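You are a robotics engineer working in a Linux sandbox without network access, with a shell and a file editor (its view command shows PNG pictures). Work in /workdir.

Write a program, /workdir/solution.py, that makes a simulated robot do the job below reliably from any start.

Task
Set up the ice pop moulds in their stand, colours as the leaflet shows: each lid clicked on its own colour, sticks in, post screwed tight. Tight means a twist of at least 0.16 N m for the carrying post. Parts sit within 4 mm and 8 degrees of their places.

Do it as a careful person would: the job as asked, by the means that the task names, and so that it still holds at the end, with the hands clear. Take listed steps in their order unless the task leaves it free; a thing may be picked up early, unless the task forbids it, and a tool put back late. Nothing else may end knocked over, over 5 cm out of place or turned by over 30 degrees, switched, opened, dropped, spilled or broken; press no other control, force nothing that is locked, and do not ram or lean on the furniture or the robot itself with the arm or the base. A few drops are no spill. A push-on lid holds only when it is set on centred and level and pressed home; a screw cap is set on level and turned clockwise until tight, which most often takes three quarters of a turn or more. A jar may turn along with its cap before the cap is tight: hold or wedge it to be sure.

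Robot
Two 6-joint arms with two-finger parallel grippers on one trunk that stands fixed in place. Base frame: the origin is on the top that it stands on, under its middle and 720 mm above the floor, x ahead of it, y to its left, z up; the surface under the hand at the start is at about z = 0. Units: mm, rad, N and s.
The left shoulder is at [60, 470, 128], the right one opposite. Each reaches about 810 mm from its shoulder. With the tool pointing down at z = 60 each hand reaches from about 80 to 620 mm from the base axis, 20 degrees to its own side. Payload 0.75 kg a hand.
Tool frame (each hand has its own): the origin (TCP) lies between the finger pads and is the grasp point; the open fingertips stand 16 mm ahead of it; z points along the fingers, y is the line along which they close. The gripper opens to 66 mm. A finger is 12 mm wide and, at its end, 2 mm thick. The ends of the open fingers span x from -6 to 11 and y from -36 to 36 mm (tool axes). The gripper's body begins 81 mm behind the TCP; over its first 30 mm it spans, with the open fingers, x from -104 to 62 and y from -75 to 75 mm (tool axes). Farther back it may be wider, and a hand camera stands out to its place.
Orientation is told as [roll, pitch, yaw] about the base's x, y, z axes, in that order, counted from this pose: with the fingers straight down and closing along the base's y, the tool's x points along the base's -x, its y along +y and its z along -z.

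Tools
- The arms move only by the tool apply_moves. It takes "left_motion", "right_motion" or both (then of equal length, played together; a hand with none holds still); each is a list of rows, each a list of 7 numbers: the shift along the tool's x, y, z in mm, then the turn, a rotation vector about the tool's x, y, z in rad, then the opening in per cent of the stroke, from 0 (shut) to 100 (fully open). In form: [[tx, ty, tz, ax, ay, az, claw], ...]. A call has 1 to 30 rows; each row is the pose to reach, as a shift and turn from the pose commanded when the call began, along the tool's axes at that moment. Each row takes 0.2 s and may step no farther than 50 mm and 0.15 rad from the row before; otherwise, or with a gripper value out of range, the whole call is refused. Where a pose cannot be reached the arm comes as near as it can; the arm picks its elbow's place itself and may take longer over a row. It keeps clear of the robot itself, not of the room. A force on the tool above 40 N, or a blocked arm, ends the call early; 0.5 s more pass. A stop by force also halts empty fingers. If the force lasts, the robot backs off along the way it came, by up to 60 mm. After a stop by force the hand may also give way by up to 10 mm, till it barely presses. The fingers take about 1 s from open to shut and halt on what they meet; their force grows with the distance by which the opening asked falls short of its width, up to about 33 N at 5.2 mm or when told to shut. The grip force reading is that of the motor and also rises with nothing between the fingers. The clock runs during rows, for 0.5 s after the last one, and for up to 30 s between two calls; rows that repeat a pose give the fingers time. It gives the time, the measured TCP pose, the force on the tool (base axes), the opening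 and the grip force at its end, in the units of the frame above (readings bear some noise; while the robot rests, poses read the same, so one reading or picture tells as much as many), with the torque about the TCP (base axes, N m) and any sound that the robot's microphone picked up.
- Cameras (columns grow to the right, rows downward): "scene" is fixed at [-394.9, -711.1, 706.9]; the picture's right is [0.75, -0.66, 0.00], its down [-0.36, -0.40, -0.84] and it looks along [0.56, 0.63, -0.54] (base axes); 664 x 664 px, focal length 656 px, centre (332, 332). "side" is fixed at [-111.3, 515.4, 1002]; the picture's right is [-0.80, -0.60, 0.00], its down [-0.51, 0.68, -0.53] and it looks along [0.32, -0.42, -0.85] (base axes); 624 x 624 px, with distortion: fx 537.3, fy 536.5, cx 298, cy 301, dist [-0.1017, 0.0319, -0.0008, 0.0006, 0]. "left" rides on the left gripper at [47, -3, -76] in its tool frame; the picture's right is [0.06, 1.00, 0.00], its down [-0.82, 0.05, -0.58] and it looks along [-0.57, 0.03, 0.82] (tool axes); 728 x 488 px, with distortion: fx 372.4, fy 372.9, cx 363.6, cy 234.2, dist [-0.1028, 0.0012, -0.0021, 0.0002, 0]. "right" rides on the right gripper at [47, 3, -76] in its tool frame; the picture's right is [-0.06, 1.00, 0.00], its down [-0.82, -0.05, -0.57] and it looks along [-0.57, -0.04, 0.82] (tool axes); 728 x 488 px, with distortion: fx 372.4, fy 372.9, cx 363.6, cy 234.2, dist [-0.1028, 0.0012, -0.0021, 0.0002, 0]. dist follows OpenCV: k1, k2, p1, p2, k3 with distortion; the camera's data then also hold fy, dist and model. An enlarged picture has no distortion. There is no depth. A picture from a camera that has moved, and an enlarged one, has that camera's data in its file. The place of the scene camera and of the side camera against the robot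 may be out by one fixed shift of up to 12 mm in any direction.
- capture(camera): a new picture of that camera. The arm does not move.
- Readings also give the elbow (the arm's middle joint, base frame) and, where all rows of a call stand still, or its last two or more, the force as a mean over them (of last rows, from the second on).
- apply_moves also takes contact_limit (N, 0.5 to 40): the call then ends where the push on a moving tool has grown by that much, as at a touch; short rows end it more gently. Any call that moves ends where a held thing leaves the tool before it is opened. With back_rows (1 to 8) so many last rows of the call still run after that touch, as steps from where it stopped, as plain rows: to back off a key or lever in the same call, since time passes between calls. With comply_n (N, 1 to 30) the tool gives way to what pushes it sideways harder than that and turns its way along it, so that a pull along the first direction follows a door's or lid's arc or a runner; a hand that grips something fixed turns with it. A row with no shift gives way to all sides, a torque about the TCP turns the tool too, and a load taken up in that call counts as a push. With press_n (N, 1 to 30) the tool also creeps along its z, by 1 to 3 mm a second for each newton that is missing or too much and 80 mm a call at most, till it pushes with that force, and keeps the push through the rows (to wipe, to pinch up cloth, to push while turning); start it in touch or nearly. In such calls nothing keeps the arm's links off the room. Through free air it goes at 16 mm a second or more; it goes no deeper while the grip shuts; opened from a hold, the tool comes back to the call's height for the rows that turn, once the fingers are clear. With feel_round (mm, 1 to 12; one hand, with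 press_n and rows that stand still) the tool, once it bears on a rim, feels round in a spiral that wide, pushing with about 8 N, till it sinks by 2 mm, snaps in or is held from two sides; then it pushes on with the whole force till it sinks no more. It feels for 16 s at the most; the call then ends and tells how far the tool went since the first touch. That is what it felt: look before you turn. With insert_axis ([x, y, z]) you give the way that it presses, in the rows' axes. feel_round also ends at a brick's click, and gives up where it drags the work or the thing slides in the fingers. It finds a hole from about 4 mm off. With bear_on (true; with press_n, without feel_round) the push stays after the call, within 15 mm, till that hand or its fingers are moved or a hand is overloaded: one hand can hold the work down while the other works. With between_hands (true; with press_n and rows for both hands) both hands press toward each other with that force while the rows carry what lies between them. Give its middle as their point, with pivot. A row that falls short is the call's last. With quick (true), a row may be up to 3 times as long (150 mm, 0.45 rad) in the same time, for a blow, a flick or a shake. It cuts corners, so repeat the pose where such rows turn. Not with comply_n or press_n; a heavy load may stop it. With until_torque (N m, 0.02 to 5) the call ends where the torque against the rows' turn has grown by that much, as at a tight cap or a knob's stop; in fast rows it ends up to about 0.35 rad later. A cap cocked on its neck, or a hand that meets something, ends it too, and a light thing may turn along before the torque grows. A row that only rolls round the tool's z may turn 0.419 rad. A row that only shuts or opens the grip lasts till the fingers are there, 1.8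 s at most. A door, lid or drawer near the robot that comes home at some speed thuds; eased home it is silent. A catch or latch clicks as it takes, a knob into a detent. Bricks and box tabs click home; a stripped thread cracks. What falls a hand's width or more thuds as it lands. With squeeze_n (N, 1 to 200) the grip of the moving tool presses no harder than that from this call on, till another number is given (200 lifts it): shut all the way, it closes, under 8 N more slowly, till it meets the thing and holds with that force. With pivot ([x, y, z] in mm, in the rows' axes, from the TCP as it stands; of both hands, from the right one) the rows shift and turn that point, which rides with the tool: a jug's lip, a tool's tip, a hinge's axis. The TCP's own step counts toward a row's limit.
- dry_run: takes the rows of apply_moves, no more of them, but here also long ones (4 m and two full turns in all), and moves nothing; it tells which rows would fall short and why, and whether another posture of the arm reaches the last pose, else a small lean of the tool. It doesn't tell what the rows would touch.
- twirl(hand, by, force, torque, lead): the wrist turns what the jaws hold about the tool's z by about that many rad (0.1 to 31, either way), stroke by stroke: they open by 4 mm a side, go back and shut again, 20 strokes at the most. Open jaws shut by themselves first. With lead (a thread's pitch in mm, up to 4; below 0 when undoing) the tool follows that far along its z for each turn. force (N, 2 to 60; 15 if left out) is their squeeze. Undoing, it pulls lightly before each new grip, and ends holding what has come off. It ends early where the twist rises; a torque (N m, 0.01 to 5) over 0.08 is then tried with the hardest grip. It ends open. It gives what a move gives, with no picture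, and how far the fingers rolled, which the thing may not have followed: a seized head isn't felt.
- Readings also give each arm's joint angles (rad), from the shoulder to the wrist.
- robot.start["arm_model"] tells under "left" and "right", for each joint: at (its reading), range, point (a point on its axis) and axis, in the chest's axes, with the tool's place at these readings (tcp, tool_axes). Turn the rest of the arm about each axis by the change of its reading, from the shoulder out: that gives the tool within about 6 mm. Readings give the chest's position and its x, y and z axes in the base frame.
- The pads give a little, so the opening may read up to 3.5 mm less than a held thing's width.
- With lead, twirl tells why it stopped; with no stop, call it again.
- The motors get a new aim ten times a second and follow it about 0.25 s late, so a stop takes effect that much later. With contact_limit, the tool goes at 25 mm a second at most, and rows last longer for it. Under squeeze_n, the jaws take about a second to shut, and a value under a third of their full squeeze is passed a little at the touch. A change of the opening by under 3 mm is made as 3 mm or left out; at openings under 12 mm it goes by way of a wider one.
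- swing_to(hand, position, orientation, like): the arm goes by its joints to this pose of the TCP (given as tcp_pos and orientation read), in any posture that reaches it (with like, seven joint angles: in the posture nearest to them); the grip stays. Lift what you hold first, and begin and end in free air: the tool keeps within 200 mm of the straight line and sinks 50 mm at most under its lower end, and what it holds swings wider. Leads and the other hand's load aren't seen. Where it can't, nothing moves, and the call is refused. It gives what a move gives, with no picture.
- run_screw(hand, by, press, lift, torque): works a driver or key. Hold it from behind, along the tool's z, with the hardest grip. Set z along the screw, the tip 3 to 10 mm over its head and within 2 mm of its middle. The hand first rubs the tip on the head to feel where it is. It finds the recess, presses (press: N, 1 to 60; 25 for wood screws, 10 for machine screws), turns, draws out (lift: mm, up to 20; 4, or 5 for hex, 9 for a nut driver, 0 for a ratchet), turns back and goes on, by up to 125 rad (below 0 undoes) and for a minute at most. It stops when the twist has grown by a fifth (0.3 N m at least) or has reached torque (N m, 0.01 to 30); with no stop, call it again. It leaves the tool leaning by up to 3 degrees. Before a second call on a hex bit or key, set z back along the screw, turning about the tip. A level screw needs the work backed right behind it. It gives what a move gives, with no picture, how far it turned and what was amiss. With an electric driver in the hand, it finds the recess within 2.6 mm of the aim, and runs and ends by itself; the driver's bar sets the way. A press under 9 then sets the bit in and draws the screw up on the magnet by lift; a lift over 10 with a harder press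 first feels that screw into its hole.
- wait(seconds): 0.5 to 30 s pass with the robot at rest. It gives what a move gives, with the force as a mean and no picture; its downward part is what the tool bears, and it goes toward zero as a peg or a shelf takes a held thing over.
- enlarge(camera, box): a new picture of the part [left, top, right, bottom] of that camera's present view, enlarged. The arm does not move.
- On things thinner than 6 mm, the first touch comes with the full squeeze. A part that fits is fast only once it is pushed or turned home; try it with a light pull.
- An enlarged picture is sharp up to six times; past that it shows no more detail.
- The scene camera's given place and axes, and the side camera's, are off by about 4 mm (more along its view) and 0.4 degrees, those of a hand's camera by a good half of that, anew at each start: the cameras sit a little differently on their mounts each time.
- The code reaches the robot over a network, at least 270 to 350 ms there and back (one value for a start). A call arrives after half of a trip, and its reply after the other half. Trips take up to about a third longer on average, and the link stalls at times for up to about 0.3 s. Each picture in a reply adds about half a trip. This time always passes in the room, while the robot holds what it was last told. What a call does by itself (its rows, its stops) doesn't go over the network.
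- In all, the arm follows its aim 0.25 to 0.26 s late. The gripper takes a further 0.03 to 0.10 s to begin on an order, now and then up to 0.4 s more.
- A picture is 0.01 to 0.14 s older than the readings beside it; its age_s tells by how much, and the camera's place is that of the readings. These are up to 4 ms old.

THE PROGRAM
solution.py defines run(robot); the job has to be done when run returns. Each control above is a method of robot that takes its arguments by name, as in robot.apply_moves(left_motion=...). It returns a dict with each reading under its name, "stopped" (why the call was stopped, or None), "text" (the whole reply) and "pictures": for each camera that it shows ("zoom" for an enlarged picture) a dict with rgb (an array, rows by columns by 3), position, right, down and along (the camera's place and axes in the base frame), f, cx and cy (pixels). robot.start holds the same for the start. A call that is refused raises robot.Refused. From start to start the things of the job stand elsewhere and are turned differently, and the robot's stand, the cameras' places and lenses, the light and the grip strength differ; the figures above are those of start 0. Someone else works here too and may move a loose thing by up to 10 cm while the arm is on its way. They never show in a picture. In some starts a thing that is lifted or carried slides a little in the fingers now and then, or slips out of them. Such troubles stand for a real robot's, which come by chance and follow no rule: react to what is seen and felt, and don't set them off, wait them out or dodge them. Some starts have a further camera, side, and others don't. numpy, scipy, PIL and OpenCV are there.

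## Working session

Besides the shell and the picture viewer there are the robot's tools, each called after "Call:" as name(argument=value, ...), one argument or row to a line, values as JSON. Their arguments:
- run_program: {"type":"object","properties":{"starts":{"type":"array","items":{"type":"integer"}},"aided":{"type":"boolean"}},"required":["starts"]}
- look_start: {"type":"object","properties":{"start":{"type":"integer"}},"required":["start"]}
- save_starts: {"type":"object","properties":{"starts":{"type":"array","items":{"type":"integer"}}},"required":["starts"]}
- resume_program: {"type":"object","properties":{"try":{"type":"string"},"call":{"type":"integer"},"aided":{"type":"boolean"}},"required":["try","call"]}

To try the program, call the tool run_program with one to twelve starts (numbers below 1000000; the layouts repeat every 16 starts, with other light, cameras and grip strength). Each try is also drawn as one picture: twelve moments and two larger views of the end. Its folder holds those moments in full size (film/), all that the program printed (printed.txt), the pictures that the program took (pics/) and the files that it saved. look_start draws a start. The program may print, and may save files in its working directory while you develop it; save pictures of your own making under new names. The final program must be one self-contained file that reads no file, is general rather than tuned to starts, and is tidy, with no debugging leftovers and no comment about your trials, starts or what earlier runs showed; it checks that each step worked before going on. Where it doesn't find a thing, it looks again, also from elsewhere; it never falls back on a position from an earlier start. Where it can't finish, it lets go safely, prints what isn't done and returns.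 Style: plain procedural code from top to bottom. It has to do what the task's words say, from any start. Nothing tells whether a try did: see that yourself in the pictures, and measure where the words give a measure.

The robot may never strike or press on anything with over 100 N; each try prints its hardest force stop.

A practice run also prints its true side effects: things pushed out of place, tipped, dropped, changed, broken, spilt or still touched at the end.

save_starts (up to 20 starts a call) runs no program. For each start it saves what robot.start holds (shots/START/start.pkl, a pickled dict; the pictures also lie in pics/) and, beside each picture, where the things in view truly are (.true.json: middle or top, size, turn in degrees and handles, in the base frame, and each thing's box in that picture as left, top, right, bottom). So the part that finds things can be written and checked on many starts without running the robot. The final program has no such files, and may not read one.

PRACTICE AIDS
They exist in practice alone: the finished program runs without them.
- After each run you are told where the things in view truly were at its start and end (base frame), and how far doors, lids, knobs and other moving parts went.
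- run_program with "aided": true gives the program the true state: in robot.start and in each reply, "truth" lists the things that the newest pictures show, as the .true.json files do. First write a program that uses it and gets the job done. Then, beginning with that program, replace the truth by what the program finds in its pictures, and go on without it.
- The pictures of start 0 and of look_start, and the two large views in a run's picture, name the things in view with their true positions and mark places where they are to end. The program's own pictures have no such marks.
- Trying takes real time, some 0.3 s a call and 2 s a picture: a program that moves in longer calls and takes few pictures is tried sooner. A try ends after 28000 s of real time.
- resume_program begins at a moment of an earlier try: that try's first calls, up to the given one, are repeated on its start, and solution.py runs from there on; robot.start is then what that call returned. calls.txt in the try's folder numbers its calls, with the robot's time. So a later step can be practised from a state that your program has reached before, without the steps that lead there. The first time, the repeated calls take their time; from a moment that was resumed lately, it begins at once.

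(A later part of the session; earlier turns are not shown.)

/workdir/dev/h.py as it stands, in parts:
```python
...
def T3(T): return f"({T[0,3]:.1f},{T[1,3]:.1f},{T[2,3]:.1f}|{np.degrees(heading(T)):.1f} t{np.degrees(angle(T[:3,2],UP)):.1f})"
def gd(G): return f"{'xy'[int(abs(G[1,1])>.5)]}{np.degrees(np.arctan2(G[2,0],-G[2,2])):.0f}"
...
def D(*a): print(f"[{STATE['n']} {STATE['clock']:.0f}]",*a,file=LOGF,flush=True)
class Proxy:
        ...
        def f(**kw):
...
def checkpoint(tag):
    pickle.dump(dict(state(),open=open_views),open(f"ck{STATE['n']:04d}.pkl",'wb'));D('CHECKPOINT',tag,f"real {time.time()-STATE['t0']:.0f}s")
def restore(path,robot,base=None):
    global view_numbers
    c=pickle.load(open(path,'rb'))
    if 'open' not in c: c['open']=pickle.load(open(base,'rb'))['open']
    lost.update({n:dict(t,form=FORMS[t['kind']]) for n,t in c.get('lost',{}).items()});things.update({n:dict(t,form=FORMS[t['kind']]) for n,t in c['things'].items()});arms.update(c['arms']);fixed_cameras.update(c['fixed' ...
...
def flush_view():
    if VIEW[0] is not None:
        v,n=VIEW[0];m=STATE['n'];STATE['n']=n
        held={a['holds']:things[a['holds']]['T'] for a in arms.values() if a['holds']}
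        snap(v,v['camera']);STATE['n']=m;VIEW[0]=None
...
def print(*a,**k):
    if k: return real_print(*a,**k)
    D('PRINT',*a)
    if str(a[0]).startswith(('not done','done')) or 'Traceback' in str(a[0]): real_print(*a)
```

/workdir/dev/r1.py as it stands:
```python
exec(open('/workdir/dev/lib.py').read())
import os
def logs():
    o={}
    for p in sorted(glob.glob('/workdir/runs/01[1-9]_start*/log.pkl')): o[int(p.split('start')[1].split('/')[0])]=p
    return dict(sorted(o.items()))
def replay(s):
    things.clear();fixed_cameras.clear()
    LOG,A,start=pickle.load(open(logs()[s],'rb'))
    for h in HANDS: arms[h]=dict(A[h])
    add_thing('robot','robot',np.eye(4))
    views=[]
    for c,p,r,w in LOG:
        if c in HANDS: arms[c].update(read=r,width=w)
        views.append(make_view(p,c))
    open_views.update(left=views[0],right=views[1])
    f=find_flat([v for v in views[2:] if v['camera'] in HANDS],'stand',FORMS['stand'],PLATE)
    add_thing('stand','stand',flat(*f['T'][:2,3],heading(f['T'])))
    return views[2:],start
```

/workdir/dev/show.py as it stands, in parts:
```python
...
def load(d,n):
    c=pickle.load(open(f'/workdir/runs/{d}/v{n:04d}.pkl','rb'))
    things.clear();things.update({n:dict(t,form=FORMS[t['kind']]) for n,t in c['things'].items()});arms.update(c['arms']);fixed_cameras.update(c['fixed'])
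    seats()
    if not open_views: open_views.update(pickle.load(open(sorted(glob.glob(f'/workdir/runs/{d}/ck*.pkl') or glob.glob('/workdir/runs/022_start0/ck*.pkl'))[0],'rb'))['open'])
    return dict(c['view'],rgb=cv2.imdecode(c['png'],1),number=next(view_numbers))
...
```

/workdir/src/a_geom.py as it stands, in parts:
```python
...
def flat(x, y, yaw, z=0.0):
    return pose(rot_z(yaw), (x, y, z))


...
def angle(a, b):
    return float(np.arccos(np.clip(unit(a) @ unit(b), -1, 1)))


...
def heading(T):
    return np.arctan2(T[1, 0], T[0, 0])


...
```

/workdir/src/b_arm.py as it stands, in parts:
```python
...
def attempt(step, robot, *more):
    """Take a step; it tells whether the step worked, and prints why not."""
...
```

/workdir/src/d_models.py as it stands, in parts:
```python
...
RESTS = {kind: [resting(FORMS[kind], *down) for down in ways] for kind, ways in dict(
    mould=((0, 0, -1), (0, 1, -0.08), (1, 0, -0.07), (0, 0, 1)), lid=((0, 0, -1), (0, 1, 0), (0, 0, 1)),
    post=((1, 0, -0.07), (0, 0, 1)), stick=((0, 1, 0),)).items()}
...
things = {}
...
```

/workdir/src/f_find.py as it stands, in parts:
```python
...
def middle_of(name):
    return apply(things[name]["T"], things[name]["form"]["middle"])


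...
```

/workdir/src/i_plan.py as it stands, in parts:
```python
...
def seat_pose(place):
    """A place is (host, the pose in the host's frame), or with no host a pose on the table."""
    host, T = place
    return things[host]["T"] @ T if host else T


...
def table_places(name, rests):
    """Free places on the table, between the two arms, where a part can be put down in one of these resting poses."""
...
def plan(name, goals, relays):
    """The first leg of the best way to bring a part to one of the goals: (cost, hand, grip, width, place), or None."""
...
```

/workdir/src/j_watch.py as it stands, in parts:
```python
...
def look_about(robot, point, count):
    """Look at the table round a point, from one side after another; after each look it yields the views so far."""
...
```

```bash
cd /workdir; cat src/l_job.py dev/h.py dev/mk.sh dev/ev.sh dev/log.sh dev/lib.py dev/t21.py dev/ed.py
```

```text
# ---------------------------------------------------------------- screwing the post on

TIGHT, KNOB_GRIP, KNOB_OPENING = 0.16, 121.0, 44.0
POST_SET_ON, POST_HOME = PLATE + 9, PLATE + 5
STROKE_BEGIN, STROKE_TURN, LEAST_TURN = -2.0, 3.6, 10.0


def on_knob(hand, height=0.0):
    """The tool's pose at that height over the post's knob, with the wrist rolled back for a stroke."""
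    q = joints_for(hand, tool_pose(*apply(things["post"]["T"], (0, 0, KNOB_GRIP + height))))
    q[5] = STROKE_BEGIN + arms[hand]["offset"][5]
    return forward(hand, q)


def roll(robot, hand, by, count, **options):
    """Roll the wrist in so many rows; it gives the reply and the torque against a clockwise turn."""
    arm = arms[hand]
    rows = [[0, 0, 0, 0, 0, by * min(k / count, 1), 100 * arm["claw"] / STROKE] for k in range(1, min(count + 4, 31))]
    reply = note(robot.apply_moves(**{hand + "_motion": rows}, **options))
    arm["aim"] = arm["aim"] @ flat(0, 0, by)
    if reply["stopped"] or options:
        take_aim(robot, hand)
    return reply, reply[hand + "_torque"][2]


def sight_post(robot, hand):
    """Measure the stand and the post on it from above; it gives the height of the post's foot."""
    view = look(robot, hand)
    if not sight_thing(view, "stand", True):
        raise missed(robot, "stand")
    stand = things["stand"]["T"]
    if not refit(view, "post", (0.5, 3, 0.01, 0.01)):
        lose("post", True)
        raise Failed("the post does not stand on its stud")
    height = apply(inv(stand), things["post"]["T"][:3, 3])[2]
    move_thing("post", stand @ shift(0, 0, np.clip(height, POST_HOME - 1, POST_SET_ON + 1)))
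    return height


def tighten(robot, hand):
    """Bear on the knob and turn it in small steps; it tells whether the twist came well over what is asked."""
    send(robot, hand, [shift(0, 0, -1.5) @ arms[hand]["aim"]])
    return any(roll(robot, hand, 0.04, 1)[1] > 2 * TIGHT + 0.01 for _ in range(15))


def close_on_knob(robot, hand):
    """Take the knob between the fingers; it tells whether they hold it."""
    glide(robot, hand, on_knob(hand))
    sight_post(robot, hand)
    settle(robot, hand, on_knob(hand))
    set_jaws(robot, hand, 0)
    return 26 < arms[hand]["width"] < 34


def undo_post(robot, hand, by):
    """Turn a post that has jammed on its thread back by at least that much."""
    for _ in range(int(by / STROKE_TURN) + 1):
        roll(robot, hand, STROKE_BEGIN + STROKE_TURN - arms[hand]["read"][5], 12)
        set_jaws(robot, hand, 0)
        roll(robot, hand, -STROKE_TURN, 26)
        set_jaws(robot, hand, KNOB_OPENING)


def screw_post(robot):
    """Turn the post clockwise by its knob, stroke by stroke, until it is tight."""
    hand = max(HANDS, key=lambda hand: leeway(hand, joints_for(hand, on_knob(hand, 25))))
    arm, post = arms[hand], things["post"]
    arm["claw"] = KNOB_OPENING
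    travel(robot, hand, on_knob(hand, 35))
    sight_post(robot, hand)
    for _ in range(11):
        tight = False
        if close_on_knob(robot, hand):
            begin = arm["read"][5]
            stopped = roll(robot, hand, STROKE_TURN, 30, press_n=6, until_torque=0.11)[0]["stopped"]
            tight = stopped and tighten(robot, hand)
            post["turned"] = post.get("turned", 0) + arm["read"][5] - begin
        set_jaws(robot, hand, KNOB_OPENING)
        if tight and post["turned"] > LEAST_TURN:
            break
        if tight:
            undo_post(robot, hand, post.pop("turned") + 1)
        roll(robot, hand, STROKE_BEGIN - arm["read"][5], 12)
    back_off(robot, hand)
    height = sight_post(robot, hand)
    if not tight or height > (POST_SET_ON + POST_HOME) / 2 + 1:
        if height > POST_SET_ON - 1.5:
            done.discard("post")
        raise Failed("the post did not screw home")


# ---------------------------------------------------------------- the job

MOST_TRIES = 12

tries = collections.Counter()


def post_tasks(order):
    """A task is (part, goals, places where it may be left on the way)."""
    goals = [("stand", flat(0, 0, yaw, POST_SET_ON)) for yaw in np.radians(np.arange(0, 360, 15))]
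    return [] if "post" in done else [("post", goals, [])]


def mould_tasks(order):
    tasks = []
    for k in (2, 5, 1, 4, 0, 3):
        name = order[k] + " mould"
        free = [[place for place in both_ways("stand", slot) if is_free(place, name)] for slot in SLOTS]
        if name not in done and free[k]:
            tasks.append((name, free[k], sum(free[:k] + free[k + 1:], [])))
    return tasks


def lid_tasks(order):
    return [(c + " lid", both_ways(c + " mould", LID_SEAT), []) for c in order
            if c + " mould" in done and c + " lid" not in done]


def stick_tasks(order):
    """The lid farthest from the block is filled first, if need be by way of a nearer one."""
    lids = sorted((c + " lid" for c in order if c + " lid" in done), key=lambda lid: -norm(middle_of(lid) - middle_of("block")))
    empty = [both_ways(lid, STICK_SEAT) for lid in lids if not guests(lid)]
    if not empty:
        return []
    return [(name, empty[0], sum(empty[1:], [])) for name in STICKS if name not in done]


def next_leg(tasks):
    """The first leg of the first task that can be done in one go, else of the cheapest: (leg, task)."""
    best = None
    for task in tasks:
        leg = plan(*task)
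        if leg and (best is None or leg[0] < best[0][0]):
            best = leg, task
            if leg[0] < ONE_GO:
                break
    return best


def work_off(robot, open_tasks, order):
    """Do the tasks of one step, a leg at a time, until none is left that can be done."""
    last = None
    while True:
        for name in list(lost):
            if name in lost and lost[name]["searches"] < 2:
                attempt(find_again, robot, name)
        tasks = [task for task in open_tasks(order) if task[0] in things and tries[task[0]] < MOST_TRIES]
        busy = [hand for hand in HANDS if arms[hand]["holds"]]
        if busy:
            tasks = [task for task in tasks if task[0] == arms[busy[0]]["holds"]]
        found = next_leg(sorted(tasks, key=lambda task: task[0] != last))
        if found:
            (_, hand, G, width, place), (last, goals, _) = found
            tries[last] += 1
            if attempt(carry, robot, last, hand, G, width, place) and any(place is goal for goal in goals):
                done.add(last)
        elif busy:
            if not attempt(put_down, robot, busy[0]) and arms[busy[0]]["holds"]:
                return
        elif any(is_loose(task[0]) for task in tasks):
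            for name in [task[0] for task in tasks if is_loose(task[0])]:
                print("no hand can take the %s as it lies" % name)
                tries[name] += MOST_TRIES // 3
                lose(name, True)
        elif not any(part["searches"] < 2 for part in lost.values()):
            return


def what_is_left(tight):
    left = [] if tight else ["the post is not screwed tight"]
    for colour in COLOURS:
        if colour + " mould" not in done:
            left.append("the %s mould is not in its slot" % colour)
        if colour + " lid" not in done:
            left.append("the %s lid is not clicked on" % colour)
        if not guests(colour + " lid"):
            left.append("the %s lid has no stick" % colour)
    return left


def run(robot):
    order, tight = [], False
    if attempt(survey, robot, order):
        for _ in range(4):
            work_off(robot, post_tasks, order)
            tight = "post" in done and attempt(screw_post, robot)
            if tight:
                break
        for open_tasks in (mould_tasks, lid_tasks, stick_tasks):
            work_off(robot, open_tasks, order)
    for hand in HANDS:
        attempt(park, robot, hand)
    left = what_is_left(tight)
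    print("not done: " + "; ".join(left) if left else "done")


# ======== development harness
import pickle,time,os,json
np.set_printoptions(precision=2,suppress=True,linewidth=200)
def T3(T): return f"({T[0,3]:.1f},{T[1,3]:.1f},{T[2,3]:.1f}|{np.degrees(heading(T)):.1f} t{np.degrees(angle(T[:3,2],UP)):.1f})"
def gd(G): return f"{'xy'[int(abs(G[1,1])>.5)]}{np.degrees(np.arctan2(G[2,0],-G[2,2])):.0f}"
LOGF=open('dev.txt','w');STATE=dict(n=0,clock=0,t0=time.time(),extra={})
def D(*a): print(f"[{STATE['n']} {STATE['clock']:.0f}]",*a,file=LOGF,flush=True)
class Proxy:
    def __init__(s,r): s.r=r;s.start=r.start;s.Refused=r.Refused
    def __getattr__(s,k):
        def f(**kw):
            STATE['n']+=1
            try: o=getattr(s.r,k)(**kw)
            except s.Refused as e: D('REFUSED',k,str(e)[:200]);raise
            STATE['clock']=o.get('clock',STATE['clock']);STATE['last']=o
            known=('stopped','text','pictures','clock','truth','taken','stops so far')
            odd={a:b for a,b in o.items() if a not in known and not a.startswith(('left_','right_','chest','camera','left joints','right joints'))}
            if o.get('stopped') or odd: D('  !!',k,o.get('stopped'),odd)
            if k in('twirl',) or 'feel_round' in kw: D('  text',[l for l in o['text'].split('\n') if not l.startswith(('left_','right_','chest','clock'))])
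            return o
        return f
def draw(view,form,T,im,col,screens=(),most=300,r=12):
    e=outline(view,form,T,screens,most)
    if len(e['X']):
        for u in pixels(view,apply(T,e['X'])): cv2.circle(im,(int(u[0]*16),int(u[1]*16)),r,col,-1,cv2.LINE_AA,4)
def snap(view,tag):
    im=np.ascontiguousarray(view['rgb']).astype(np.uint8).copy()
    for n,t in things.items():
        if n!='robot': draw(view,t['form'],t['T'],im,(255,0,255) if t['colour'] not in('purple','red') else (0,255,255),screens_for(view,[n]),90 if t['kind'] in('lid','mould','stick','post') else 200)
    cv2.putText(im,f"{STATE['n']} {tag}",(4,im.shape[0]-8),0,0.6,(255,255,0),1,cv2.LINE_AA)
    cv2.imwrite(f"s{STATE['n']:04d}.jpg",im[...,::-1],[1,88])
def state():
    return dict(things={n:{k:v for k,v in t.items() if k!='form'} for n,t in things.items()},lost={n:{k:v for k,v in t.items() if k!='form'} for n,t in lost.items()},arms=arms,fixed=fixed_cameras,n=STATE['n'],extra=STATE['extra'],done=done,tries=tries,setbacks=dict(setbacks))
def checkpoint(tag):
    pickle.dump(dict(state(),open=open_views),open(f"ck{STATE['n']:04d}.pkl",'wb'));D('CHECKPOINT',tag,f"real {time.time()-STATE['t0']:.0f}s")
def restore(path,robot,base=None):
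    global view_numbers
    c=pickle.load(open(path,'rb'))
    if 'open' not in c: c['open']=pickle.load(open(base,'rb'))['open']
    lost.update({n:dict(t,form=FORMS[t['kind']]) for n,t in c.get('lost',{}).items()});things.update({n:dict(t,form=FORMS[t['kind']]) for n,t in c['things'].items()});arms.update(c['arms']);fixed_cameras.update(c['fixed']);open_views.update(c['open']);[a.setdefault('span',0) for a in arms.values()];STATE.update(n=c['n'],extra=c['extra']);view_numbers=itertools.count(10000);done.update(c.get('done',()));tries.update(c.get('tries',{}));setbacks.update(c.get('setbacks',{}))
def wrapf(name,show=None,before=None):
    f=globals().get(name)
    if f is None: return
    def g(*a,**k):
        if before: before(*a,**k)
        try: o=f(*a,**k)
        except Failed as e:
            if not hasattr(e,'told'): e.told=1;D('FAILED in',name,e)
            raise
        if show: show(o,*a,**k)
        return o
    globals()[name]=g
VIEW=[None]
def flush_view():
    if VIEW[0] is not None:
        v,n=VIEW[0];m=STATE['n'];STATE['n']=n
        held={a['holds']:things[a['holds']]['T'] for a in arms.values() if a['holds']}
        snap(v,v['camera']);STATE['n']=m;VIEW[0]=None
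def on_look(o,robot,cam):
    VIEW[0]=(o,STATE['n'])
    pickle.dump(dict(state(),view={k:v for k,v in o.items() if k not in('rgb','clear')},png=cv2.imencode('.webp',o['rgb'],[64,101])[1]),open(f"v{STATE['n']:04d}.pkl",'wb'))
wrapf('look',on_look,lambda *a:flush_view())
wrapf('look_closely',lambda o,r,c,P:on_look(o,r,c),lambda *a:flush_view())
wrapf('send',None,lambda *a,**k:flush_view())
def on_fit(o,views,form,*a,**k):
    if STATE.get('fits'): D('    fit',next((n for n,f in FORMS.items() if f is form),'?'),f"q{o['quality']:.2f} n{o['count']} seen{o['seen']:.2f}",o['x'][:3].round(1),np.degrees(o['x'][3:]).round(1))
wrapf('fit',on_fit)
wrapf('settle',lambda o,robot,h,*a,**k:D('  settle',o.round(1),'F',arms[h]['force']))
wrapf('next_leg',lambda o,t:o and D('plan',o[1][0],T3(things[o[1][0]]['T']),f'{o[0][0]:.1f}',o[0][1],gd(o[0][2]),o[0][4][0],T3(seat_pose(o[0][4]))))
wrapf('set_jaws',lambda o,robot,h,w,*a,**k:D('  jaws',h,round(w,1),'->',arms[h]['width'],o[h+'_finger_force']))
wrapf('sight_load',lambda o,v,r:D('  load',o,untwist(arms[v['camera']]['grip'])[:3].round(1),'axis',np.degrees(arms[v['camera']]['grip'][:3,2]).round(1)))
for n_ in('pick','line_up','let_go','find_again','find_holder_again'): wrapf(n_,None,lambda *a,n_=n_,**k:D(n_))
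wrapf('survey',lambda _,r,o:(D('survey',{h:np.degrees(arms[h]['offset']).round(1) for h in HANDS},{n:T3(t['T']) for n,t in things.items()}),STATE.update(fits=1),STATE['extra'].update(order=o),checkpoint('survey')))
wrapf('lose',None,lambda n,f:D('LOST',n,f))
wrapf('recall_part',lambda o,v,n:D('  recall',n,T3(things[n]['T']) if n in things else None))
wrapf('lower',lambda o,r,h,p,z,s:D('  lower',z,'->',round(height_over(h,p),1),o,'F',arms[h]['force']))
wrapf('press',lambda o,r,h,f:D('  press',f,T3(tool(h)),'F',o[h+'_ft_force']),lambda r,h,f:D('  before',T3(tool(h))))
wrapf('put');wrapf('travel');wrapf('carry');wrapf('put_down',None,lambda *a:D('PUT DOWN'))
wrapf('next_leg',None,lambda t:t and (flush_view(),checkpoint('')))
wrapf('roll',lambda o,r,h,by,*a,**k:D('  roll',round(by,2),'q6 %.2f'%arms[h]['read'][5],'M',o[1]))
wrapf('sight_post',lambda o,r,h:D('  post height %.1f'%o,T3(things['stand']['T'])))
wrapf('screw_post',lambda o,r:(flush_view(),STATE['extra'].update(tight=1)))

RESUME=None
real_run,real_survey,real_screw=run,survey,screw_post
def run(robot):
    global survey,screw_post,work_off
    robot=Proxy(robot)
    if RESUME:
        def survey(robot,order):
            restore(RESUME,robot);STATE['fits']=1;order+=STATE['extra']['order']
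        def screw_post(robot):
            if not STATE['extra'].get('tight') and not guests('red mould'): real_screw(robot)
        real_work=work_off
        def work_off(robot,f,order):
            held=[things[a['holds']]['kind'] for a in arms.values() if a['holds']]+[p['kind'] for p in lost.values()]
            if held and not f.__name__.startswith(held[0]) and not STATE.get('begun'): return
            STATE['begun']=1;real_work(robot,f,order)
    try: real_run(robot)
    except Exception:
        import traceback;D('CRASH',traceback.format_exc());print(traceback.format_exc()[-600:])
    finally: flush_view();D('END',f"real {time.time()-STATE['t0']:.0f}s",{n:T3(t['T']) for n,t in things.items()})

real_print=print
def print(*a,**k):
    if k: return real_print(*a,**k)
    D('PRINT',*a)
    if str(a[0]).startswith(('not done','done')) or 'Traceback' in str(a[0]): real_print(*a)
#!/bin/bash
# usage: mk.sh [extra files] -> solution.py
cd /workdir; cat $(ls src/*.py) "$@" > solution.py; python -m py_compile solution.py && wc -l solution.py
#!/bin/bash
for d in /workdir/runs/$1*; do echo "== $(basename $d): $(grep -c ' plan ' $d/dev.txt) legs; $(grep END $d/dev.txt | cut -c1-32)"; grep -e FAILED -e '!! [as]' -e LOST -e REFUSED -e CRASH -e 'PUT' -e 'PRINT no ' $d/dev.txt | grep -v -e "'heard': 'snap'" -e 'torque against' -e "None {'stops so far" | cut -c1-140 | head -${2:-25}; done
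#!/bin/bash
cat /workdir/runs/$1/dev.txt | grep -v -e 'fit ' -e 'stops so far' -e CHECKP -e line_up -e 'pick$' -e let_go -e 'load True' -e 'jaws.* [1-9][0-9.]* ->' -e 'roll 0.04' -e 'roll -' | uniq | cut -c1-150
import glob,pickle,sys,json,time
exec(''.join(open(f).read() for f in sorted(glob.glob('/workdir/src/*.py'))))
sys.path.insert(0,'/workdir/dev');from u import sheet
np.set_printoptions(precision=2,suppress=True,linewidth=170)
def draw(view,form,T,im=None,col=(255,0,255),screens=(),most=300,r=14):
    im=view['rgb'].astype(np.uint8).copy() if im is None else im
    e=outline(view,form,T,screens,most)
    if len(e['X']):
        for u in pixels(view,apply(T,e['X'])): cv2.circle(im,(int(u[0]*16),int(u[1]*16)),r,col,-1,cv2.LINE_AA,4)
    return im
def drawall(view):
    im=view['rgb'].astype(np.uint8).copy()
    for n,t in things.items():
        if n!='robot': draw(view,t['form'],t['T'],im,(255,0,255) if t['colour'] not in('purple','red') else (0,255,255),screens_for(view,[n]),120 if t['kind'] in('lid','mould','stick') else 300,12)
    return im
def truth(s):
    o={};st=[]
    for c in('scene','side','left','right'):
        t=json.load(open(f'/workdir/shots/{s%16}/pics/000_{c}.true.json'))
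        for x in (t if isinstance(t,list) else t['things']):
            if 'stick' in x['name']:
                if x['centre'] not in [y['centre'] for y in st]: st.append(x)
            else: o[x['name']]=x
    return o,st
def T3(T): return f"({T[0,3]:.1f},{T[1,3]:.1f},{T[2,3]:.1f}|{np.degrees(heading(T)):.1f} t{np.degrees(angle(T[:3,2],UP)):.1f})"
exec(open('/workdir/dev/show.py').read().split("if __name__")[0])
ims=[]
for d,ns in (('032_start17',(660,663)),('025_start19',(951,954)),('025_start19',(954,)),('032_start17',(663,)),('025_start17',(652,641))):
    have=sorted(int(f[-8:-4]) for f in glob.glob(f'/workdir/runs/{d}/v*.pkl'))
    vs=[load(d,min(have,key=lambda h:abs(h-n))) for n in ns];t=time.time()
    T,s=find_loose(vs,'stick 9','stick','pale',True)
    print(d,ns,T is not None and (T3(T),apply(T,(0,0,54)).round(1)),round(s,2),round(time.time()-t,1))
    v=vs[0]
    ims+=[draw(v,FORMS['stick'],T) if T is not None else v['rgb'],cv2.cvtColor((colour_map(v,'pale')*255).astype(np.uint8),cv2.COLOR_GRAY2RGB)]
sheet([cv2.resize(i,None,fx=.5,fy=.5) for i in ims],4,'/workdir/v/a.png')
def sub(f,a,b):
    f='/workdir/src/'+[x for x in __import__('os').listdir('/workdir/src') if x.startswith(f+'_')][0] if len(f)==1 else f
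    s=open(f).read();assert s.count(a)==1,(f,a,s.count(a));open(f,'w').write(s.replace(a,b))
```

```bash
cd /workdir; cat dev/show.py; cat dev/t10.py; cat > dev/t26.py <<'E'
exec(open('/workdir/dev/show.py').read().split("if __name__")[0])
ims=[]
for d,ns,name in (('037_start34',(305,307),None),('037_start35',(549,551),None)):
    have=sorted(int(f[-8:-4]) for f in glob.glob(f'/workdir/runs/{d}/v*.pkl'))
    vs=[load(d,min(have,key=lambda h:abs(h-n))) for n in ns]
    print(d,list(lost),[v['camera'] for v in vs])
E
python dev/t26.py; grep -n -e recall -e LOST -e find_again runs/037_start34/dev.txt runs/037_start35/dev.txt | head -40
```

```text
# usage: show.py run_dir:n,n,... [..] [-c cols] [-s scale] [-k x0,y0,x1,y1]  -> v/a.png (annotated if there, else drawn from the pickle)
exec(open('/workdir/dev/lib.py').read())
import os
def seats():
    for n,t in things.items():
        if t['host'] and 'seat' not in t:
            L=inv(things[t['host']]['T'])@t['T']
            c=dict(mould=SLOTS,lid=[LID_SEAT],stick=STICK_SEATS if t['host']=='block' else [STICK_SEAT],post=[level(L)@shift(0,0,64)])[t['kind']]
            t['seat']=min([S@H for S in c for H in (np.eye(4),HALF_TURN)],key=lambda S:norm(S[:3,3]-L[:3,3])+50*norm(S[:3,0]-L[:3,0]))
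def load(d,n):
    c=pickle.load(open(f'/workdir/runs/{d}/v{n:04d}.pkl','rb'))
    things.clear();things.update({n:dict(t,form=FORMS[t['kind']]) for n,t in c['things'].items()});arms.update(c['arms']);fixed_cameras.update(c['fixed'])
    seats()
    if not open_views: open_views.update(pickle.load(open(sorted(glob.glob(f'/workdir/runs/{d}/ck*.pkl') or glob.glob('/workdir/runs/022_start0/ck*.pkl'))[0],'rb'))['open'])
    return dict(c['view'],rgb=cv2.imdecode(c['png'],1),number=next(view_numbers))
if __name__=='__main__' and sys.argv[0].endswith('show.py'):
    a=sys.argv[1:];opt={'-c':'3','-s':'1','-k':None,'-r':'0'}
    for k in list(opt):
        if k in a: i=a.index(k);opt[k]=a[i+1];del a[i:i+2]
    ims=[]
    for x in a:
        d,ns=x.split(':');have=sorted(int(f[-8:-4]) for f in glob.glob(f'/workdir/runs/{d}/v*.pkl'))
        for n in ns.split(','):
            sel=[h for h in have if int(n.split('-')[0])<=h<=int(n.split('-')[-1])] if n[0]!='l' else have[-int(n[1:]):]
            for n in sel:
                f=f'/workdir/runs/{d}/s{n:04d}.jpg'
                im=load(d,n)['rgb'] if opt['-r']=='1' else cv2.imread(f)[...,::-1] if os.path.exists(f) else drawall(load(d,n))
                if opt['-k']: x0,y0,x1,y1=map(int,opt['-k'].split(','));im=im[y0:y1,x0:x1]
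                im=cv2.resize(im,None,fx=float(opt['-s']),fy=float(opt['-s']),interpolation=cv2.INTER_AREA if float(opt['-s'])<1 else cv2.INTER_CUBIC)
                cv2.putText(im,str(n),(3,14),0,0.5,(0,0,255),1,cv2.LINE_AA);ims.append(im)
    sheet(ims,min(int(opt['-c']),len(ims)),'/workdir/v/a.png')
exec(open('/workdir/dev/r1.py').read())
for s in ([int(a) for a in sys.argv[1:]] or logs()):
    views,start=replay(s);t0=time.time()
    for v in views:
        if v['camera'] not in HANDS: align_fixed(v)
    T,order,sure=find_leaflet(views);add_thing('leaflet','leaflet',level(T));face_stand(views)
    print(s,T3(things['stand']['T']),order==list(COLOURS),round(sure,2),find_the_rest(views),round(time.time()-t0))
    tr,st=truth(s)
    print('  ',[ (n,(middle_of(n)-tr[n]['centre']).round().tolist(),round((np.degrees(heading(things[n]['T']))-tr[n]['yaw']+90)%180-90)) for n in tr if n in things and (norm(middle_of(n)-tr[n]['centre'])>8 or abs((np.degrees(heading(things[n]['T']))-tr[n]['yaw']+90)%180-90)>4)], T3(things['post']['T']))
    pickle.dump((things,arms,open_views,fixed_cameras),open(f'dev/world{s}.pkl','wb'))
    sheet([drawall(v) for v in views],5,f'v/sv{s}.png',(364,244))
037_start34 [] ['right', 'right']
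037_start35 [] ['right', 'right']
runs/037_start34/dev.txt:220:[302 776] LOST red lid True
runs/037_start34/dev.txt:223:[302 776] find_again
runs/037_start34/dev.txt:230:[307 787]   recall red lid (518.2,-278.0,21.1|48.2 t179.4)
runs/037_start34/dev.txt:414:[529 1457] LOST red lid True
runs/037_start34/dev.txt:415:[529 1457] find_again
runs/037_start34/dev.txt:422:[534 1471]   recall red lid (262.8,-347.7,15.4|-149.9 t90.8)
runs/037_start35/dev.txt:91:[176 475] LOST yellow mould True
runs/037_start35/dev.txt:94:[176 475] find_again
runs/037_start35/dev.txt:103:[186 506]   recall yellow mould (126.4,-24.8,7.9|0.0 t85.5)
runs/037_start35/dev.txt:405:[544 1324] LOST orange lid True
runs/037_start35/dev.txt:408:[544 1324] find_again
runs/037_start35/dev.txt:417:[551 1342]   recall orange lid (204.3,-469.5,20.0|74.9 t179.9)
runs/037_start35/dev.txt:420:[551 1342] LOST orange lid True
runs/037_start35/dev.txt:421:[551 1342] find_again
runs/037_start35/dev.txt:428:[557 1360]   recall orange lid (203.8,-470.0,19.8|75.1 t179.9)
runs/037_start35/dev.txt:431:[557 1360] LOST orange lid True
runs/037_start35/dev.txt:432:[557 1360] find_again
runs/037_start35/dev.txt:439:[561 1371]   recall orange lid (203.7,-469.8,20.3|75.4 t179.8)
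runs/037_start35/dev.txt:442:[561 1371] LOST orange lid True
runs/037_start35/dev.txt:443:[561 1371] find_again
runs/037_start35/dev.txt:450:[565 1382]   recall orange lid (203.8,-469.9,20.1|74.9 t179.8)
```

```bash
cd /workdir; python dev/show.py 037_start34:305,307 037_start35:549,551 -c 2 -r 1 -s 0.8; sed -n 215,262p runs/037_start34/dev.txt | cut -c1-160
```

```text
[296 763]     fit lid q0.94 n225 seen1.00 [-0.2  0.1 -0.8] [ 0.9 -0.  -0.2]
[298 768]   settle [-0.8 -0.2  0.6] F [-1.9 -0.8 -1.7]
[299 769]   jaws right 0 -> 30.8 33.3
[300 771] line_up
[301 774]   !! apply_moves stopped in row 10 (right hand): the held thing left the tool; the commanded pose is now the measured one {'heard': 'thud', 'stopped i
[302 776] LOST red lid True
[302 776] FAILED in send the red lid slipped out of the fingers
[302 776] PRINT the red lid slipped out of the fingers
[302 776] find_again
[307 787]     fit lid q0.94 n88 seen1.00 [-0.3 -0.   0.8] [0.2 0.4 0.1]
[307 787]     fit lid q0.87 n136 seen1.00 [ 0.8  1.1 -3. ] [5.9 6.6 0.1]
[307 787]     fit lid q1.00 n82 seen1.00 [-1.3 -0.6  4.1] [0.6 0.1 0.2]
[307 787]     fit lid q0.91 n124 seen1.00 [-0.5 -0.8  3.4] [7.6 5.6 0.4]
[307 787]     fit lid q0.58 n42 seen1.00 [ 5.4 -2.5  0. ] [ -0.1  -0.1 -12. ]
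[307 787]     fit lid q0.90 n124 seen1.00 [ 1.   0.9 -3.6] [46.4 42.8 -2. ]
[307 787]   recall red lid (518.2,-278.0,21.1|48.2 t179.4)
[307 787] CHECKPOINT  real 520s
[307 787] plan yellow lid (338.2,-315.5,0.5|86.5 t0.2) 0.5 right y0 yellow mould (319.8,-18.2,90.6|89.9 t1.3)
[307 787] pick
[310 813]     fit lid q0.97 n174 seen1.00 [-0.6 -3.8  1.1] [-3.  -0.2 -0.5]
[312 816]     fit lid q0.94 n225 seen1.00 [-0.5 -0.  -1. ] [0.9 0.3 0.3]
[314 821]   settle [ 0.8  0.5 -0. ] F [6.2 3.6 0. ]
[315 822]   jaws right 0 -> 30.8 32.7
[316 824] line_up
[319 832]     fit lid q0.87 n193 seen0.91 [ 0.5  0.3 -0.9] [-0.4  0.7  0. ]
[319 832]   load True [ 5.2  0.4 25.3] axis [ -0.7  -0.4 -57.3]
[319 832]     fit mould q0.98 n154 seen0.38 [ 0.5  1.6 -0.3] [-0.4  0.4 -0. ]
[321 838]   settle [-0.6  0.  -0.4] F [-5.2 -9.4 -6.8]
[322 838]     fit lid q0.86 n192 seen0.91 [ 0.  -0.1 -0. ] [-0.  -0.1  0. ]
[322 838]   load True [ 5.2  0.3 25.2] axis [ -0.6  -0.4 -57.3]
[325 844]   settle [-0.2 -0.   0.7] F [ 2.   3.2 -1.8]
[326 846]   lower 1 -> 3.0 True F [1.7 2.8 2.2]
[326 846]   before (321.2,-11.8,117.0|-90.3 t179.1)
[327 850]   !! apply_moves None {'heard': 'snap'}
[328 851]   press 22 (320.3,-10.3,113.8|-90.2 t176.5) F [0.9, 3.1, 27.2]
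[328 851] let_go
[329 852]   jaws right 42.0 -> 41.8 0.0
[331 854]     fit capped q0.86 n131 seen0.58 [-1.9 -0.   0.8] [-0.5 -0.   0.2]
[331 854] CHECKPOINT  real 575s
[331 854] plan green lid (409.0,31.3,-4.0|163.3 t1.1) 0.5 left y0 green mould (239.2,153.6,89.8|89.7 t1.0)
[331 854] pick
[337 895]     fit lid q0.89 n158 seen1.00 [-2.1  0.9  3.9] [1.2 2.4 0.1]
[339 899]     fit lid q0.88 n200 seen1.00 [ 0.8 -0.2 -2.7] [ 0.1 -0.4  0.2]
[341 904]   settle [ 1.  -1.1  4.6] F [-16.2  19.6  -2.9]
[342 905]   jaws left 0 -> 0.0 24.3
[343 907]   jaws left 42.0 -> 42.4 0.0
[344 910] FAILED in pick the fingers did not close on the green lid
[344 910] PRINT the fingers did not close on the green lid
```

View /workdir/v/a.png

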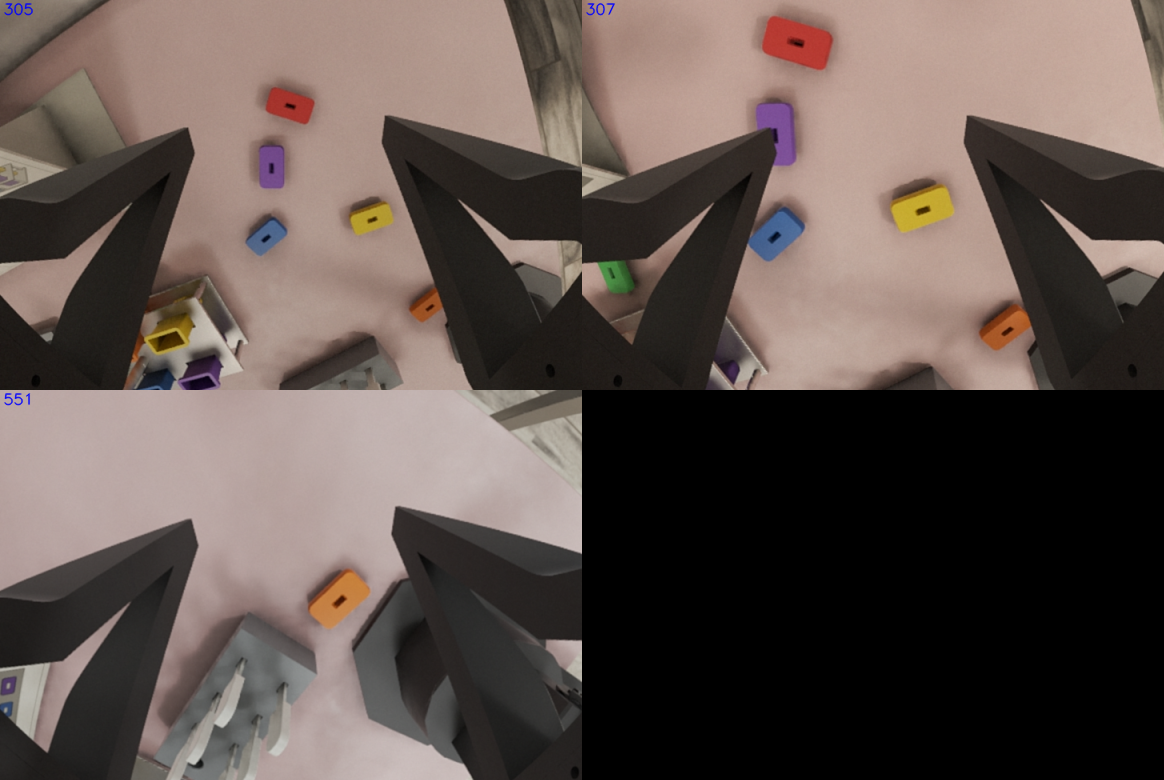

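```bash
cd /workdir; cat dev/exp12.py dev/exp13.py; ls runs/037_start34/ck* | head -20; sed -n 300,310p runs/037_start34/calls.txt | cut -c1-120; sed -n 395,450p runs/037_start34/dev.txt | cut -c1-150
```

```text
RESUME='/workdir/runs/025_start17/ck0653.pkl'
def real_run(robot):
    restore('/workdir/runs/025_start17/ck0653.pkl',robot);h='left';STATE['fits']=0
    def tip(place): return (apply(tool(h),arms[h]['grip'][:3,3])-seat_pose(place)[:3,3]).round(1)
    for k,(lid,turn) in enumerate([('red lid',0),('green lid',0),('red lid',1),('green lid',1),('red lid',0),('green lid',0),('orange lid',0),('blue lid',0)]):
        place=both_ways(lid,STICK_SEAT)[turn]
        if not attempt(line_up,robot,h,place,65): continue
        D('TRY',lid,turn,'tip',tip(place),'toolx',tool(h)[:3,0].round(1))
        ok=lower(robot,h,place,57,4.5);D('  at',ok,tip(place))
        if not ok:
            v=look_closely(robot,h,apply(things['stick 1']['T'],np.vstack([ring(20,12,-2),ring(10,4,20)])))
            aim=arms[h]['aim']
            r=send(robot,h,[aim]*3,press_n=8,feel_round=3,insert_axis=(-aim[2,:3]).tolist());D('  felt',tip(place),arms[h]['force'])
        glide(robot,h,shift(0,0,87-height_over(h,place))@tool(h),12,False)
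runs/037_start34/ck0068.pkl
runs/037_start34/ck0159.pkl
runs/037_start34/ck0183.pkl
runs/037_start34/ck0204.pkl
runs/037_start34/ck0226.pkl
runs/037_start34/ck0249.pkl
runs/037_start34/ck0269.pkl
runs/037_start34/ck0287.pkl
runs/037_start34/ck0307.pkl
runs/037_start34/ck0331.pkl
runs/037_start34/ck0344.pkl
runs/037_start34/ck0375.pkl
runs/037_start34/ck0401.pkl
runs/037_start34/ck0422.pkl
runs/037_start34/ck0451.pkl
runs/037_start34/ck0474.pkl
runs/037_start34/ck0503.pkl
runs/037_start34/ck0525.pkl
runs/037_start34/ck0534.pkl
runs/037_start34/ck0548.pkl
300 771.1 s apply_moves
301 774.4 s apply_moves
302 775.5 s swing_to
303 780.0 s apply_moves
304 781.7 s apply_moves
305 782.0 s capture
306 786.6 s apply_moves
307 786.9 s capture
308 812.2 s apply_moves
309 813.2 s apply_moves
310 813.5 s capture
[510 1410]     fit lid q0.88 n119 seen1.00 [-3.5  0.8  2. ] [-0.4  0.1 -0. ]
[512 1414]     fit lid q0.86 n161 seen1.00 [-0.3  0.7  0.1] [0.6 0.4 0.2]
[514 1418]   settle [-0.3  0.4  0.6] F [-2.6 -3.4 -1.9]
[515 1420]   jaws right 0 -> 54.8 33.2
[516 1422] line_up
[520 1434]     fit lid q0.78 n137 seen0.93 [0.9 0.1 0.6] [ 0.3 -5.2 -0.3]
[520 1434]   load True [-3.4  0.2  4.5] axis [36.6 -0.4 44.1]
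[521 1438]   settle [-0.2 -0.6 -1.1] F [-0.8  0.8 -2.6]
[522 1438]     fit lid q0.81 n141 seen0.92 [-0.1 -0.   0.1] [ 0.1 -0.2 -0. ]
[522 1438]   load True [-3.4  0.2  4.5] axis [36.4 -0.6 44.2]
[523 1440]   settle [-0.1  0.1  1.1] F [0.  3.3 1.3]
[524 1442]   lower -1 -> 3.8 False F [ 1.4 -4.9 13.4]
[525 1444] FAILED in put the red lid did not go in
[525 1444] PRINT the red lid did not go in
[525 1444] CHECKPOINT  real 1014s
[525 1444] PUT DOWN
[526 1452]   !! apply_moves stopped in row 2 (right hand): the force on the tool changed by as much as was asked; the commanded pose now lies on the r
[527 1453] let_go
[528 1455]   jaws right 66.0 -> 65.8 0.1
[529 1457] LOST red lid True
[529 1457] find_again
[534 1471]     fit lid q0.90 n57 seen1.00 [-0.7  0.6 -0.1] [ 0.3  0.1 -5.9]
[534 1471]     fit lid q0.83 n109 seen1.00 [-1.1  0.8 -3.3] [11.   3.  -4.7]
[534 1471]     fit lid q0.53 n36 seen1.00 [-1.5  4.5 -0.7] [ -0.   -0.  -17.7]
[534 1471]     fit lid q0.63 n82 seen1.00 [2.7 1.8 7.5] [43.2 19.4 -4.5]
[534 1471]     fit lid q0.47 n37 seen1.00 [-3.4  4.4 -0.4] [-0.1  0.1 17.8]
[534 1471]     fit lid q0.61 n99 seen1.00 [-4.7  6.7  9.2] [25.  16.6 13.8]
[534 1471]   recall red lid (262.8,-347.7,15.4|-149.9 t90.8)
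[534 1471] CHECKPOINT  real 1032s
[534 1471] plan red lid (262.8,-347.7,15.4|-149.9 t90.8) 5.1 right x-57 None (170.0,-90.0,0.0|30.0 t0.0)
[534 1471] pick
[537 1485]     fit lid q0.90 n132 seen0.99 [ 0.8 -1.   3.8] [-0.1 -0.  -0.2]
[539 1489]     fit lid q0.91 n164 seen1.00 [-0.1 -0.1 -0.2] [-0.2 -0.1 -0.1]
[541 1493]   settle [ 0.7 -0.7 -0.3] F [-0.8 -0.8 -1. ]
[542 1495]   jaws right 0 -> 54.8 33.1
[543 1498] line_up
[548 1515]     fit lid q0.58 n99 seen0.94 [ 0.2  0.1 -0.2] [ 0.   0.2 -0. ]
[548 1515]     fit lid q0.65 n125 seen0.94 [3.8 0.1 1.9] [-0.  -2.7  0. ]
[548 1515]   load False [15.8  0.  20.5] axis [-48.2  -0.  -31. ]
[548 1515] FAILED in line_up the red lid cannot be made out in the hand
[548 1515] PRINT the red lid cannot be made out in the hand
[548 1515] CHECKPOINT  real 1061s
[548 1515] plan red lid (170.2,-91.2,20.1|30.1 t0.2) 4.4 right x-57 None (170.0,-120.0,0.0|60.0 t0.0)
[548 1515] line_up
[550 1530]     fit lid q0.92 n158 seen0.94 [0.8 0.2 0.3] [0.1 3.4 0. ]
[550 1530]   load True [17.   0.2 20.2] axis [-49.9   0.  -28.2]
[551 1532]   settle [ 0.3  0.5 -0.2] F [-3.9 -2.2 -1.3]
[552 1532]     fit lid q0.88 n152 seen0.95 [-0.  0.  0.] [ 0. -0. -0.]
[552 1532]   load True [17.   0.2 20.2] axis [-49.9   0.1 -28.2]
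[553 1535]   settle [-0.1 -0.2  0. ] F [-1.3 -0.6 -2.1]
[554 1537]   lower -1 -> -1.1 True F [-2.3 -1.7 -0.9]
[554 1537] let_go
[555 1538]   jaws right 66.0 -> 65.8 0.1
[557 1540]     fit lid q0.94 n132 seen1.00 [ 0.9  0.1 -1. ] [-1.  -0.1  1.2]
[557 1540] CHECKPOINT  real 1085s
[557 1540] plan red lid (170.9,-120.1,-1.0|61.2 t1.0) 1.1 left y-10 red mould (321.4,153.2,88.1|-90.3 t1.2)
```

```bash
cd /workdir; cat > dev/exp14.py <<'E'
def real_run(robot):
    restore('/workdir/runs/037_start34/ck0307.pkl',robot);STATE['fits']=1
    T=things['red lid']['T'];things['red lid']['T']=flat(*T[:2,3],heading(T))
    for name in ('red lid','yellow lid','purple lid'):
        for rest in RESTS['lid'][1:3]:
            if name=='purple lid' and rest is RESTS['lid'][2]: break
            for k in range(3):
                if name not in things: attempt(find_again,robot,name)
                leg=plan(name,table_places(name,[rest]),[])
                D('plan',name,T3(things[name]['T']),leg and (round(leg[0],1),leg[1],gd(leg[2]),T3(seat_pose(leg[4]))))
                if leg and attempt(carry,robot,name,*leg[1:]) and angle(leg[4][1][2,:3],rest[2,:3])<0.1: break
    for name in ('red lid','yellow lid'):
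        if name in things:
            for v in look_about(robot,middle_of(name),4): pass
    flush_view();checkpoint('end')
E
dev/mk.sh dev/h.py dev/exp14.py
```

```text
2299 solution.py
```

Call:
resume_program(
  try="037_start34",
  call=307,
)

```text
start 34: the program ran to its end; ended at 1127 s after 120 calls; force stops 0; side effects: none; picture: runs/038_start34/film.png
truly, at the start (base frame, mm): red mould middle [395.0, 516.0, 44.0], turned -53.0 degrees; pop stick middle [96.0, -141.0, 61.0], turned -78.0 degrees; orange mould middle [433.0, 239.0, 44.0], turned 59.0 degrees; pop stick middle [105.0, -185.0, 61.0], turned -78.0 degrees; yellow mould middle [409.0, 148.0, 44.0], turned -53.0 degrees; pop stick middle [114.0, -229.0, 61.0], turned -78.0 degrees; green mould middle [431.0, 346.0, 44.0], turned -107.0 degrees; pop stick middle [52.0, -150.0, 61.0], turned -78.0 degrees; blue mould middle [99.0, 238.0, 44.0], turned 123.0 degrees; pop stick middle [62.0, -194.0, 61.0], turned -78.0 degrees; purple mould middle [181.0, 364.0, 44.0], turned -114.0 degrees; pop stick middle [71.0, -238.0, 61.0], turned -78.0 degrees; red lid middle [533.0, -326.0, 9.0], turned 54.0 degrees; orange lid middle [163.0, -352.0, 9.0], turned 111.0 degrees; yellow lid middle [335.0, -317.0, 9.0], turned 87.0 degrees; green lid middle [404.0, 33.0, 9.0], turned 164.0 degrees
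truly, at the end (base frame, mm): red mould middle [315.0, 154.0, 52.0], turned -90.0 degrees; pop stick middle [96.0, -141.0, 61.0], turned -78.0 degrees; orange mould middle [316.0, 70.0, 52.0], turned -90.0 degrees; pop stick middle [105.0, -185.0, 61.0], turned -78.0 degrees; yellow mould middle [316.0, -16.0, 52.0], turned -90.0 degrees; pop stick middle [114.0, -229.0, 61.0], turned -78.0 degrees; green mould middle [236.0, 154.0, 52.0], turned -90.0 degrees; pop stick middle [52.0, -150.0, 61.0], turned -78.0 degrees; blue mould middle [235.0, 69.0, 52.0], turned 90.0 degrees; pop stick middle [62.0, -194.0, 61.0], turned -78.0 degrees; purple mould middle [234.0, -16.0, 52.0], turned -90.0 degrees; pop stick middle [71.0, -238.0, 61.0], turned -78.0 degrees; red lid middle [166.0, -119.0, 16.0], turned -148.0 degrees; orange lid middle [163.0, -352.0, 9.0], turned 111.0 degrees; yellow lid middle [268.0, -359.0, 16.0], turned 30.0 degrees; green lid middle [404.0, 33.0, 9.0], turned 164.0 degrees
```

```bash
cd /workdir; cat runs/038_start34/dev.txt | cut -c1-150 | grep -v -e 'stops so' -e settle -e 'pick$' -e let_go | head -120
```

```text
[307 0] plan red lid (518.2,-278.0,0.0|48.2 t0.0) (np.float64(3.7), 'right', 'x34', '(165.8,-112.6,15.4|-150.0 t90.6)')
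[312 809]     fit lid q0.92 n142 seen0.60 [-0.7 -0.2  1.3] [-0.4  0.4 -0.4]
[315 814]     fit lid q0.94 n147 seen0.60 [-0.3  0.4 -0.4] [-2.  -0.6  0.7]
[318 820]   jaws right 0 -> 55.4 32.3
[319 822] line_up
[324 838]     fit lid q0.89 n125 seen0.54 [-0.3 -0.1  1.7] [ 1.7  1.5 -3. ]
[324 838]   load True [-3.2 -1.5 25.1] axis [ 31.1   6.5 -47.7]
[327 843]     fit lid q0.92 n130 seen0.55 [ 0.1  0.  -0.1] [ 0.1  0.4 -0.2]
[327 843]   load True [-3.  -1.5 25. ] axis [ 30.8   6.5 -47.9]
[329 847]   lower -1 -> -1.1 True F [-3.8 -2.9 -1.4]
[330 848]   jaws right 66.0 -> 66.0 0.0
[332 851]     fit lid q0.97 n151 seen0.60 [ 0.8 -1.3 -0.2] [1.2 1.2 1.5]
[332 851] plan red lid (166.2,-114.2,15.6|-148.5 t92.2) None
[332 851] plan red lid (166.2,-114.2,15.6|-148.5 t92.2) None
[332 851] plan red lid (166.2,-114.2,15.6|-148.5 t92.2) None
[332 851] plan yellow lid (338.2,-315.5,0.5|86.5 t0.2) (np.float64(2.8), 'right', 'x34', '(274.2,-367.4,15.4|30.0 t90.6)')
[336 872]     fit lid q0.90 n139 seen0.60 [-0.  -2.   1.2] [ 0.7 -0.3 -0.4]
[338 875]     fit lid q1.00 n156 seen0.60 [-1.4 -0.4 -2.1] [-0.7  0.6  0.1]
[340 880]   jaws right 0 -> 54.8 32.9
[341 881] line_up
[345 894]     fit lid q0.59 n84 seen0.55 [ 0.4  0.2 -1.6] [-0.1 -2.1 -0.2]
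[345 894]     fit lid q0.60 n85 seen0.55 [ 0.4  0.2 -1.5] [-0.2 -3.4 -0.2]
[345 894]     fit lid q0.95 n129 seen0.52 [-0.1  0.   0.4] [0.3 1.  0. ]
[345 894]   load True [-3.5 -0.  24.3] axis [ 31.3   0.2 -48. ]
[347 897]     fit lid q0.44 n62 seen0.54 [ 0.1  0.1 -1.6] [-0.   0.1 -0.1]
[347 897]     fit lid q0.47 n67 seen0.55 [ 0.5  0.1 -2.3] [-1.2 -1.7 -1. ]
[347 897]     fit lid q0.44 n64 seen0.56 [ 0.6  0.1 -2.3] [-1.4 -0.4 -1.2]
[347 897]     fit lid q0.95 n129 seen0.52 [0.1 0.  0. ] [-0.  -0.4 -0.1]
[347 897]   load True [-3.5 -0.  24.3] axis [ 31.7   0.1 -47.7]
[349 902]   lower -1 -> -0.1 True F [-0.8 -1.7  2.3]
[350 903]   jaws right 66.0 -> 65.8 0.0
[352 905]     fit lid q0.91 n143 seen0.60 [-0.2  0.3 -0.1] [-1.5 -0.7 -0.1]
[352 905] plan yellow lid (274.1,-367.1,15.7|29.9 t92.2) None
[352 905] plan yellow lid (274.1,-367.1,15.7|29.9 t92.2) None
[352 905] plan yellow lid (274.1,-367.1,15.7|29.9 t92.2) None
[352 905] plan purple lid (455.9,-224.0,0.9|155.1 t0.0) (np.float64(4.3), 'right', 'y0', '(110.0,90.0,0.0|-120.0 t0.0)')
[356 948]     fit lid q0.97 n154 seen0.61 [-0.2 -0.1  0.5] [ 0.6  2.1 -0. ]
[359 954]     fit lid q0.87 n139 seen0.61 [-0.3 -0.6 -1.8] [-0.5 -2.2  0.2]
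[361 958]   jaws right 0 -> 30.8 32.4
[362 960] line_up
[365 968]     fit lid q0.91 n126 seen0.53 [ 0.3  0.1 -0.8] [-0.4  1.4  0.6]
[365 968]   load True [ 4.7  0.2 25.6] axis [ -1.5  -0.5 -57.3]
[367 971]     fit lid q0.87 n116 seen0.52 [-0.  -0.   0.2] [-0.2 -0.2  0. ]
[367 971]   load True [ 4.6  0.2 25.7] axis [ -1.3  -0.7 -57.3]
[370 978]   lower -1 -> -0.9 True F [-0.2 -1.9 -2.7]
[371 979]   jaws right 42.0 -> 41.8 0.2
[373 981]     fit lid q0.96 n153 seen0.61 [-0.1 -0.4 -0.4] [-2.5  1.4  0.2]
[373 981] plan purple lid (109.6,89.0,-0.4|-119.8 t2.9) (np.float64(2.8), 'left', 'x34', '(117.4,115.8,15.4|60.0 t90.6)')
[380 1008]     fit lid q0.92 n143 seen0.60 [1.  1.3 0.5] [ 2.6  0.3 -0. ]
[382 1012]     fit lid q0.79 n123 seen0.60 [ 0.2 -0.1 -0. ] [ 0.7 -2.   0.5]
[385 1019]   jaws left 0 -> 54.8 33.3
[386 1021] line_up
[391 1036]     fit lid q0.85 n116 seen0.53 [-0.7 -0.2  0.2] [ 0.2 -3.1  0.3]
[391 1036]   load True [-5.2 -0.3 22.9] axis [ 34.5   0.3 -45.8]
[393 1039]     fit lid q0.87 n119 seen0.53 [-0.   0.  -0.2] [-0.1 -0.7  0.1]
[393 1039]   load True [-5.4 -0.3 22.6] axis [ 35.    0.3 -45.4]
[396 1046]   lower -1 -> 0.3 True F [1.4 2.9 1.2]
[397 1047]   jaws left 66.0 -> 65.6 0.1
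[399 1050]     fit lid q0.92 n144 seen0.60 [-0.3 -0.5 -0.2] [-0.4 -1.3  0.1]
[427 1126] CHECKPOINT end real 551s
[427 1126] END real 551s {'robot': '(0.0,0.0,0.0|0.0 t0.0)', 'stand': '(280.2,66.9,1.6|89.7 t0.0)', 'leaflet': '(484.4,153.5,0.0|0.7 t0.0)', 'block': 
```

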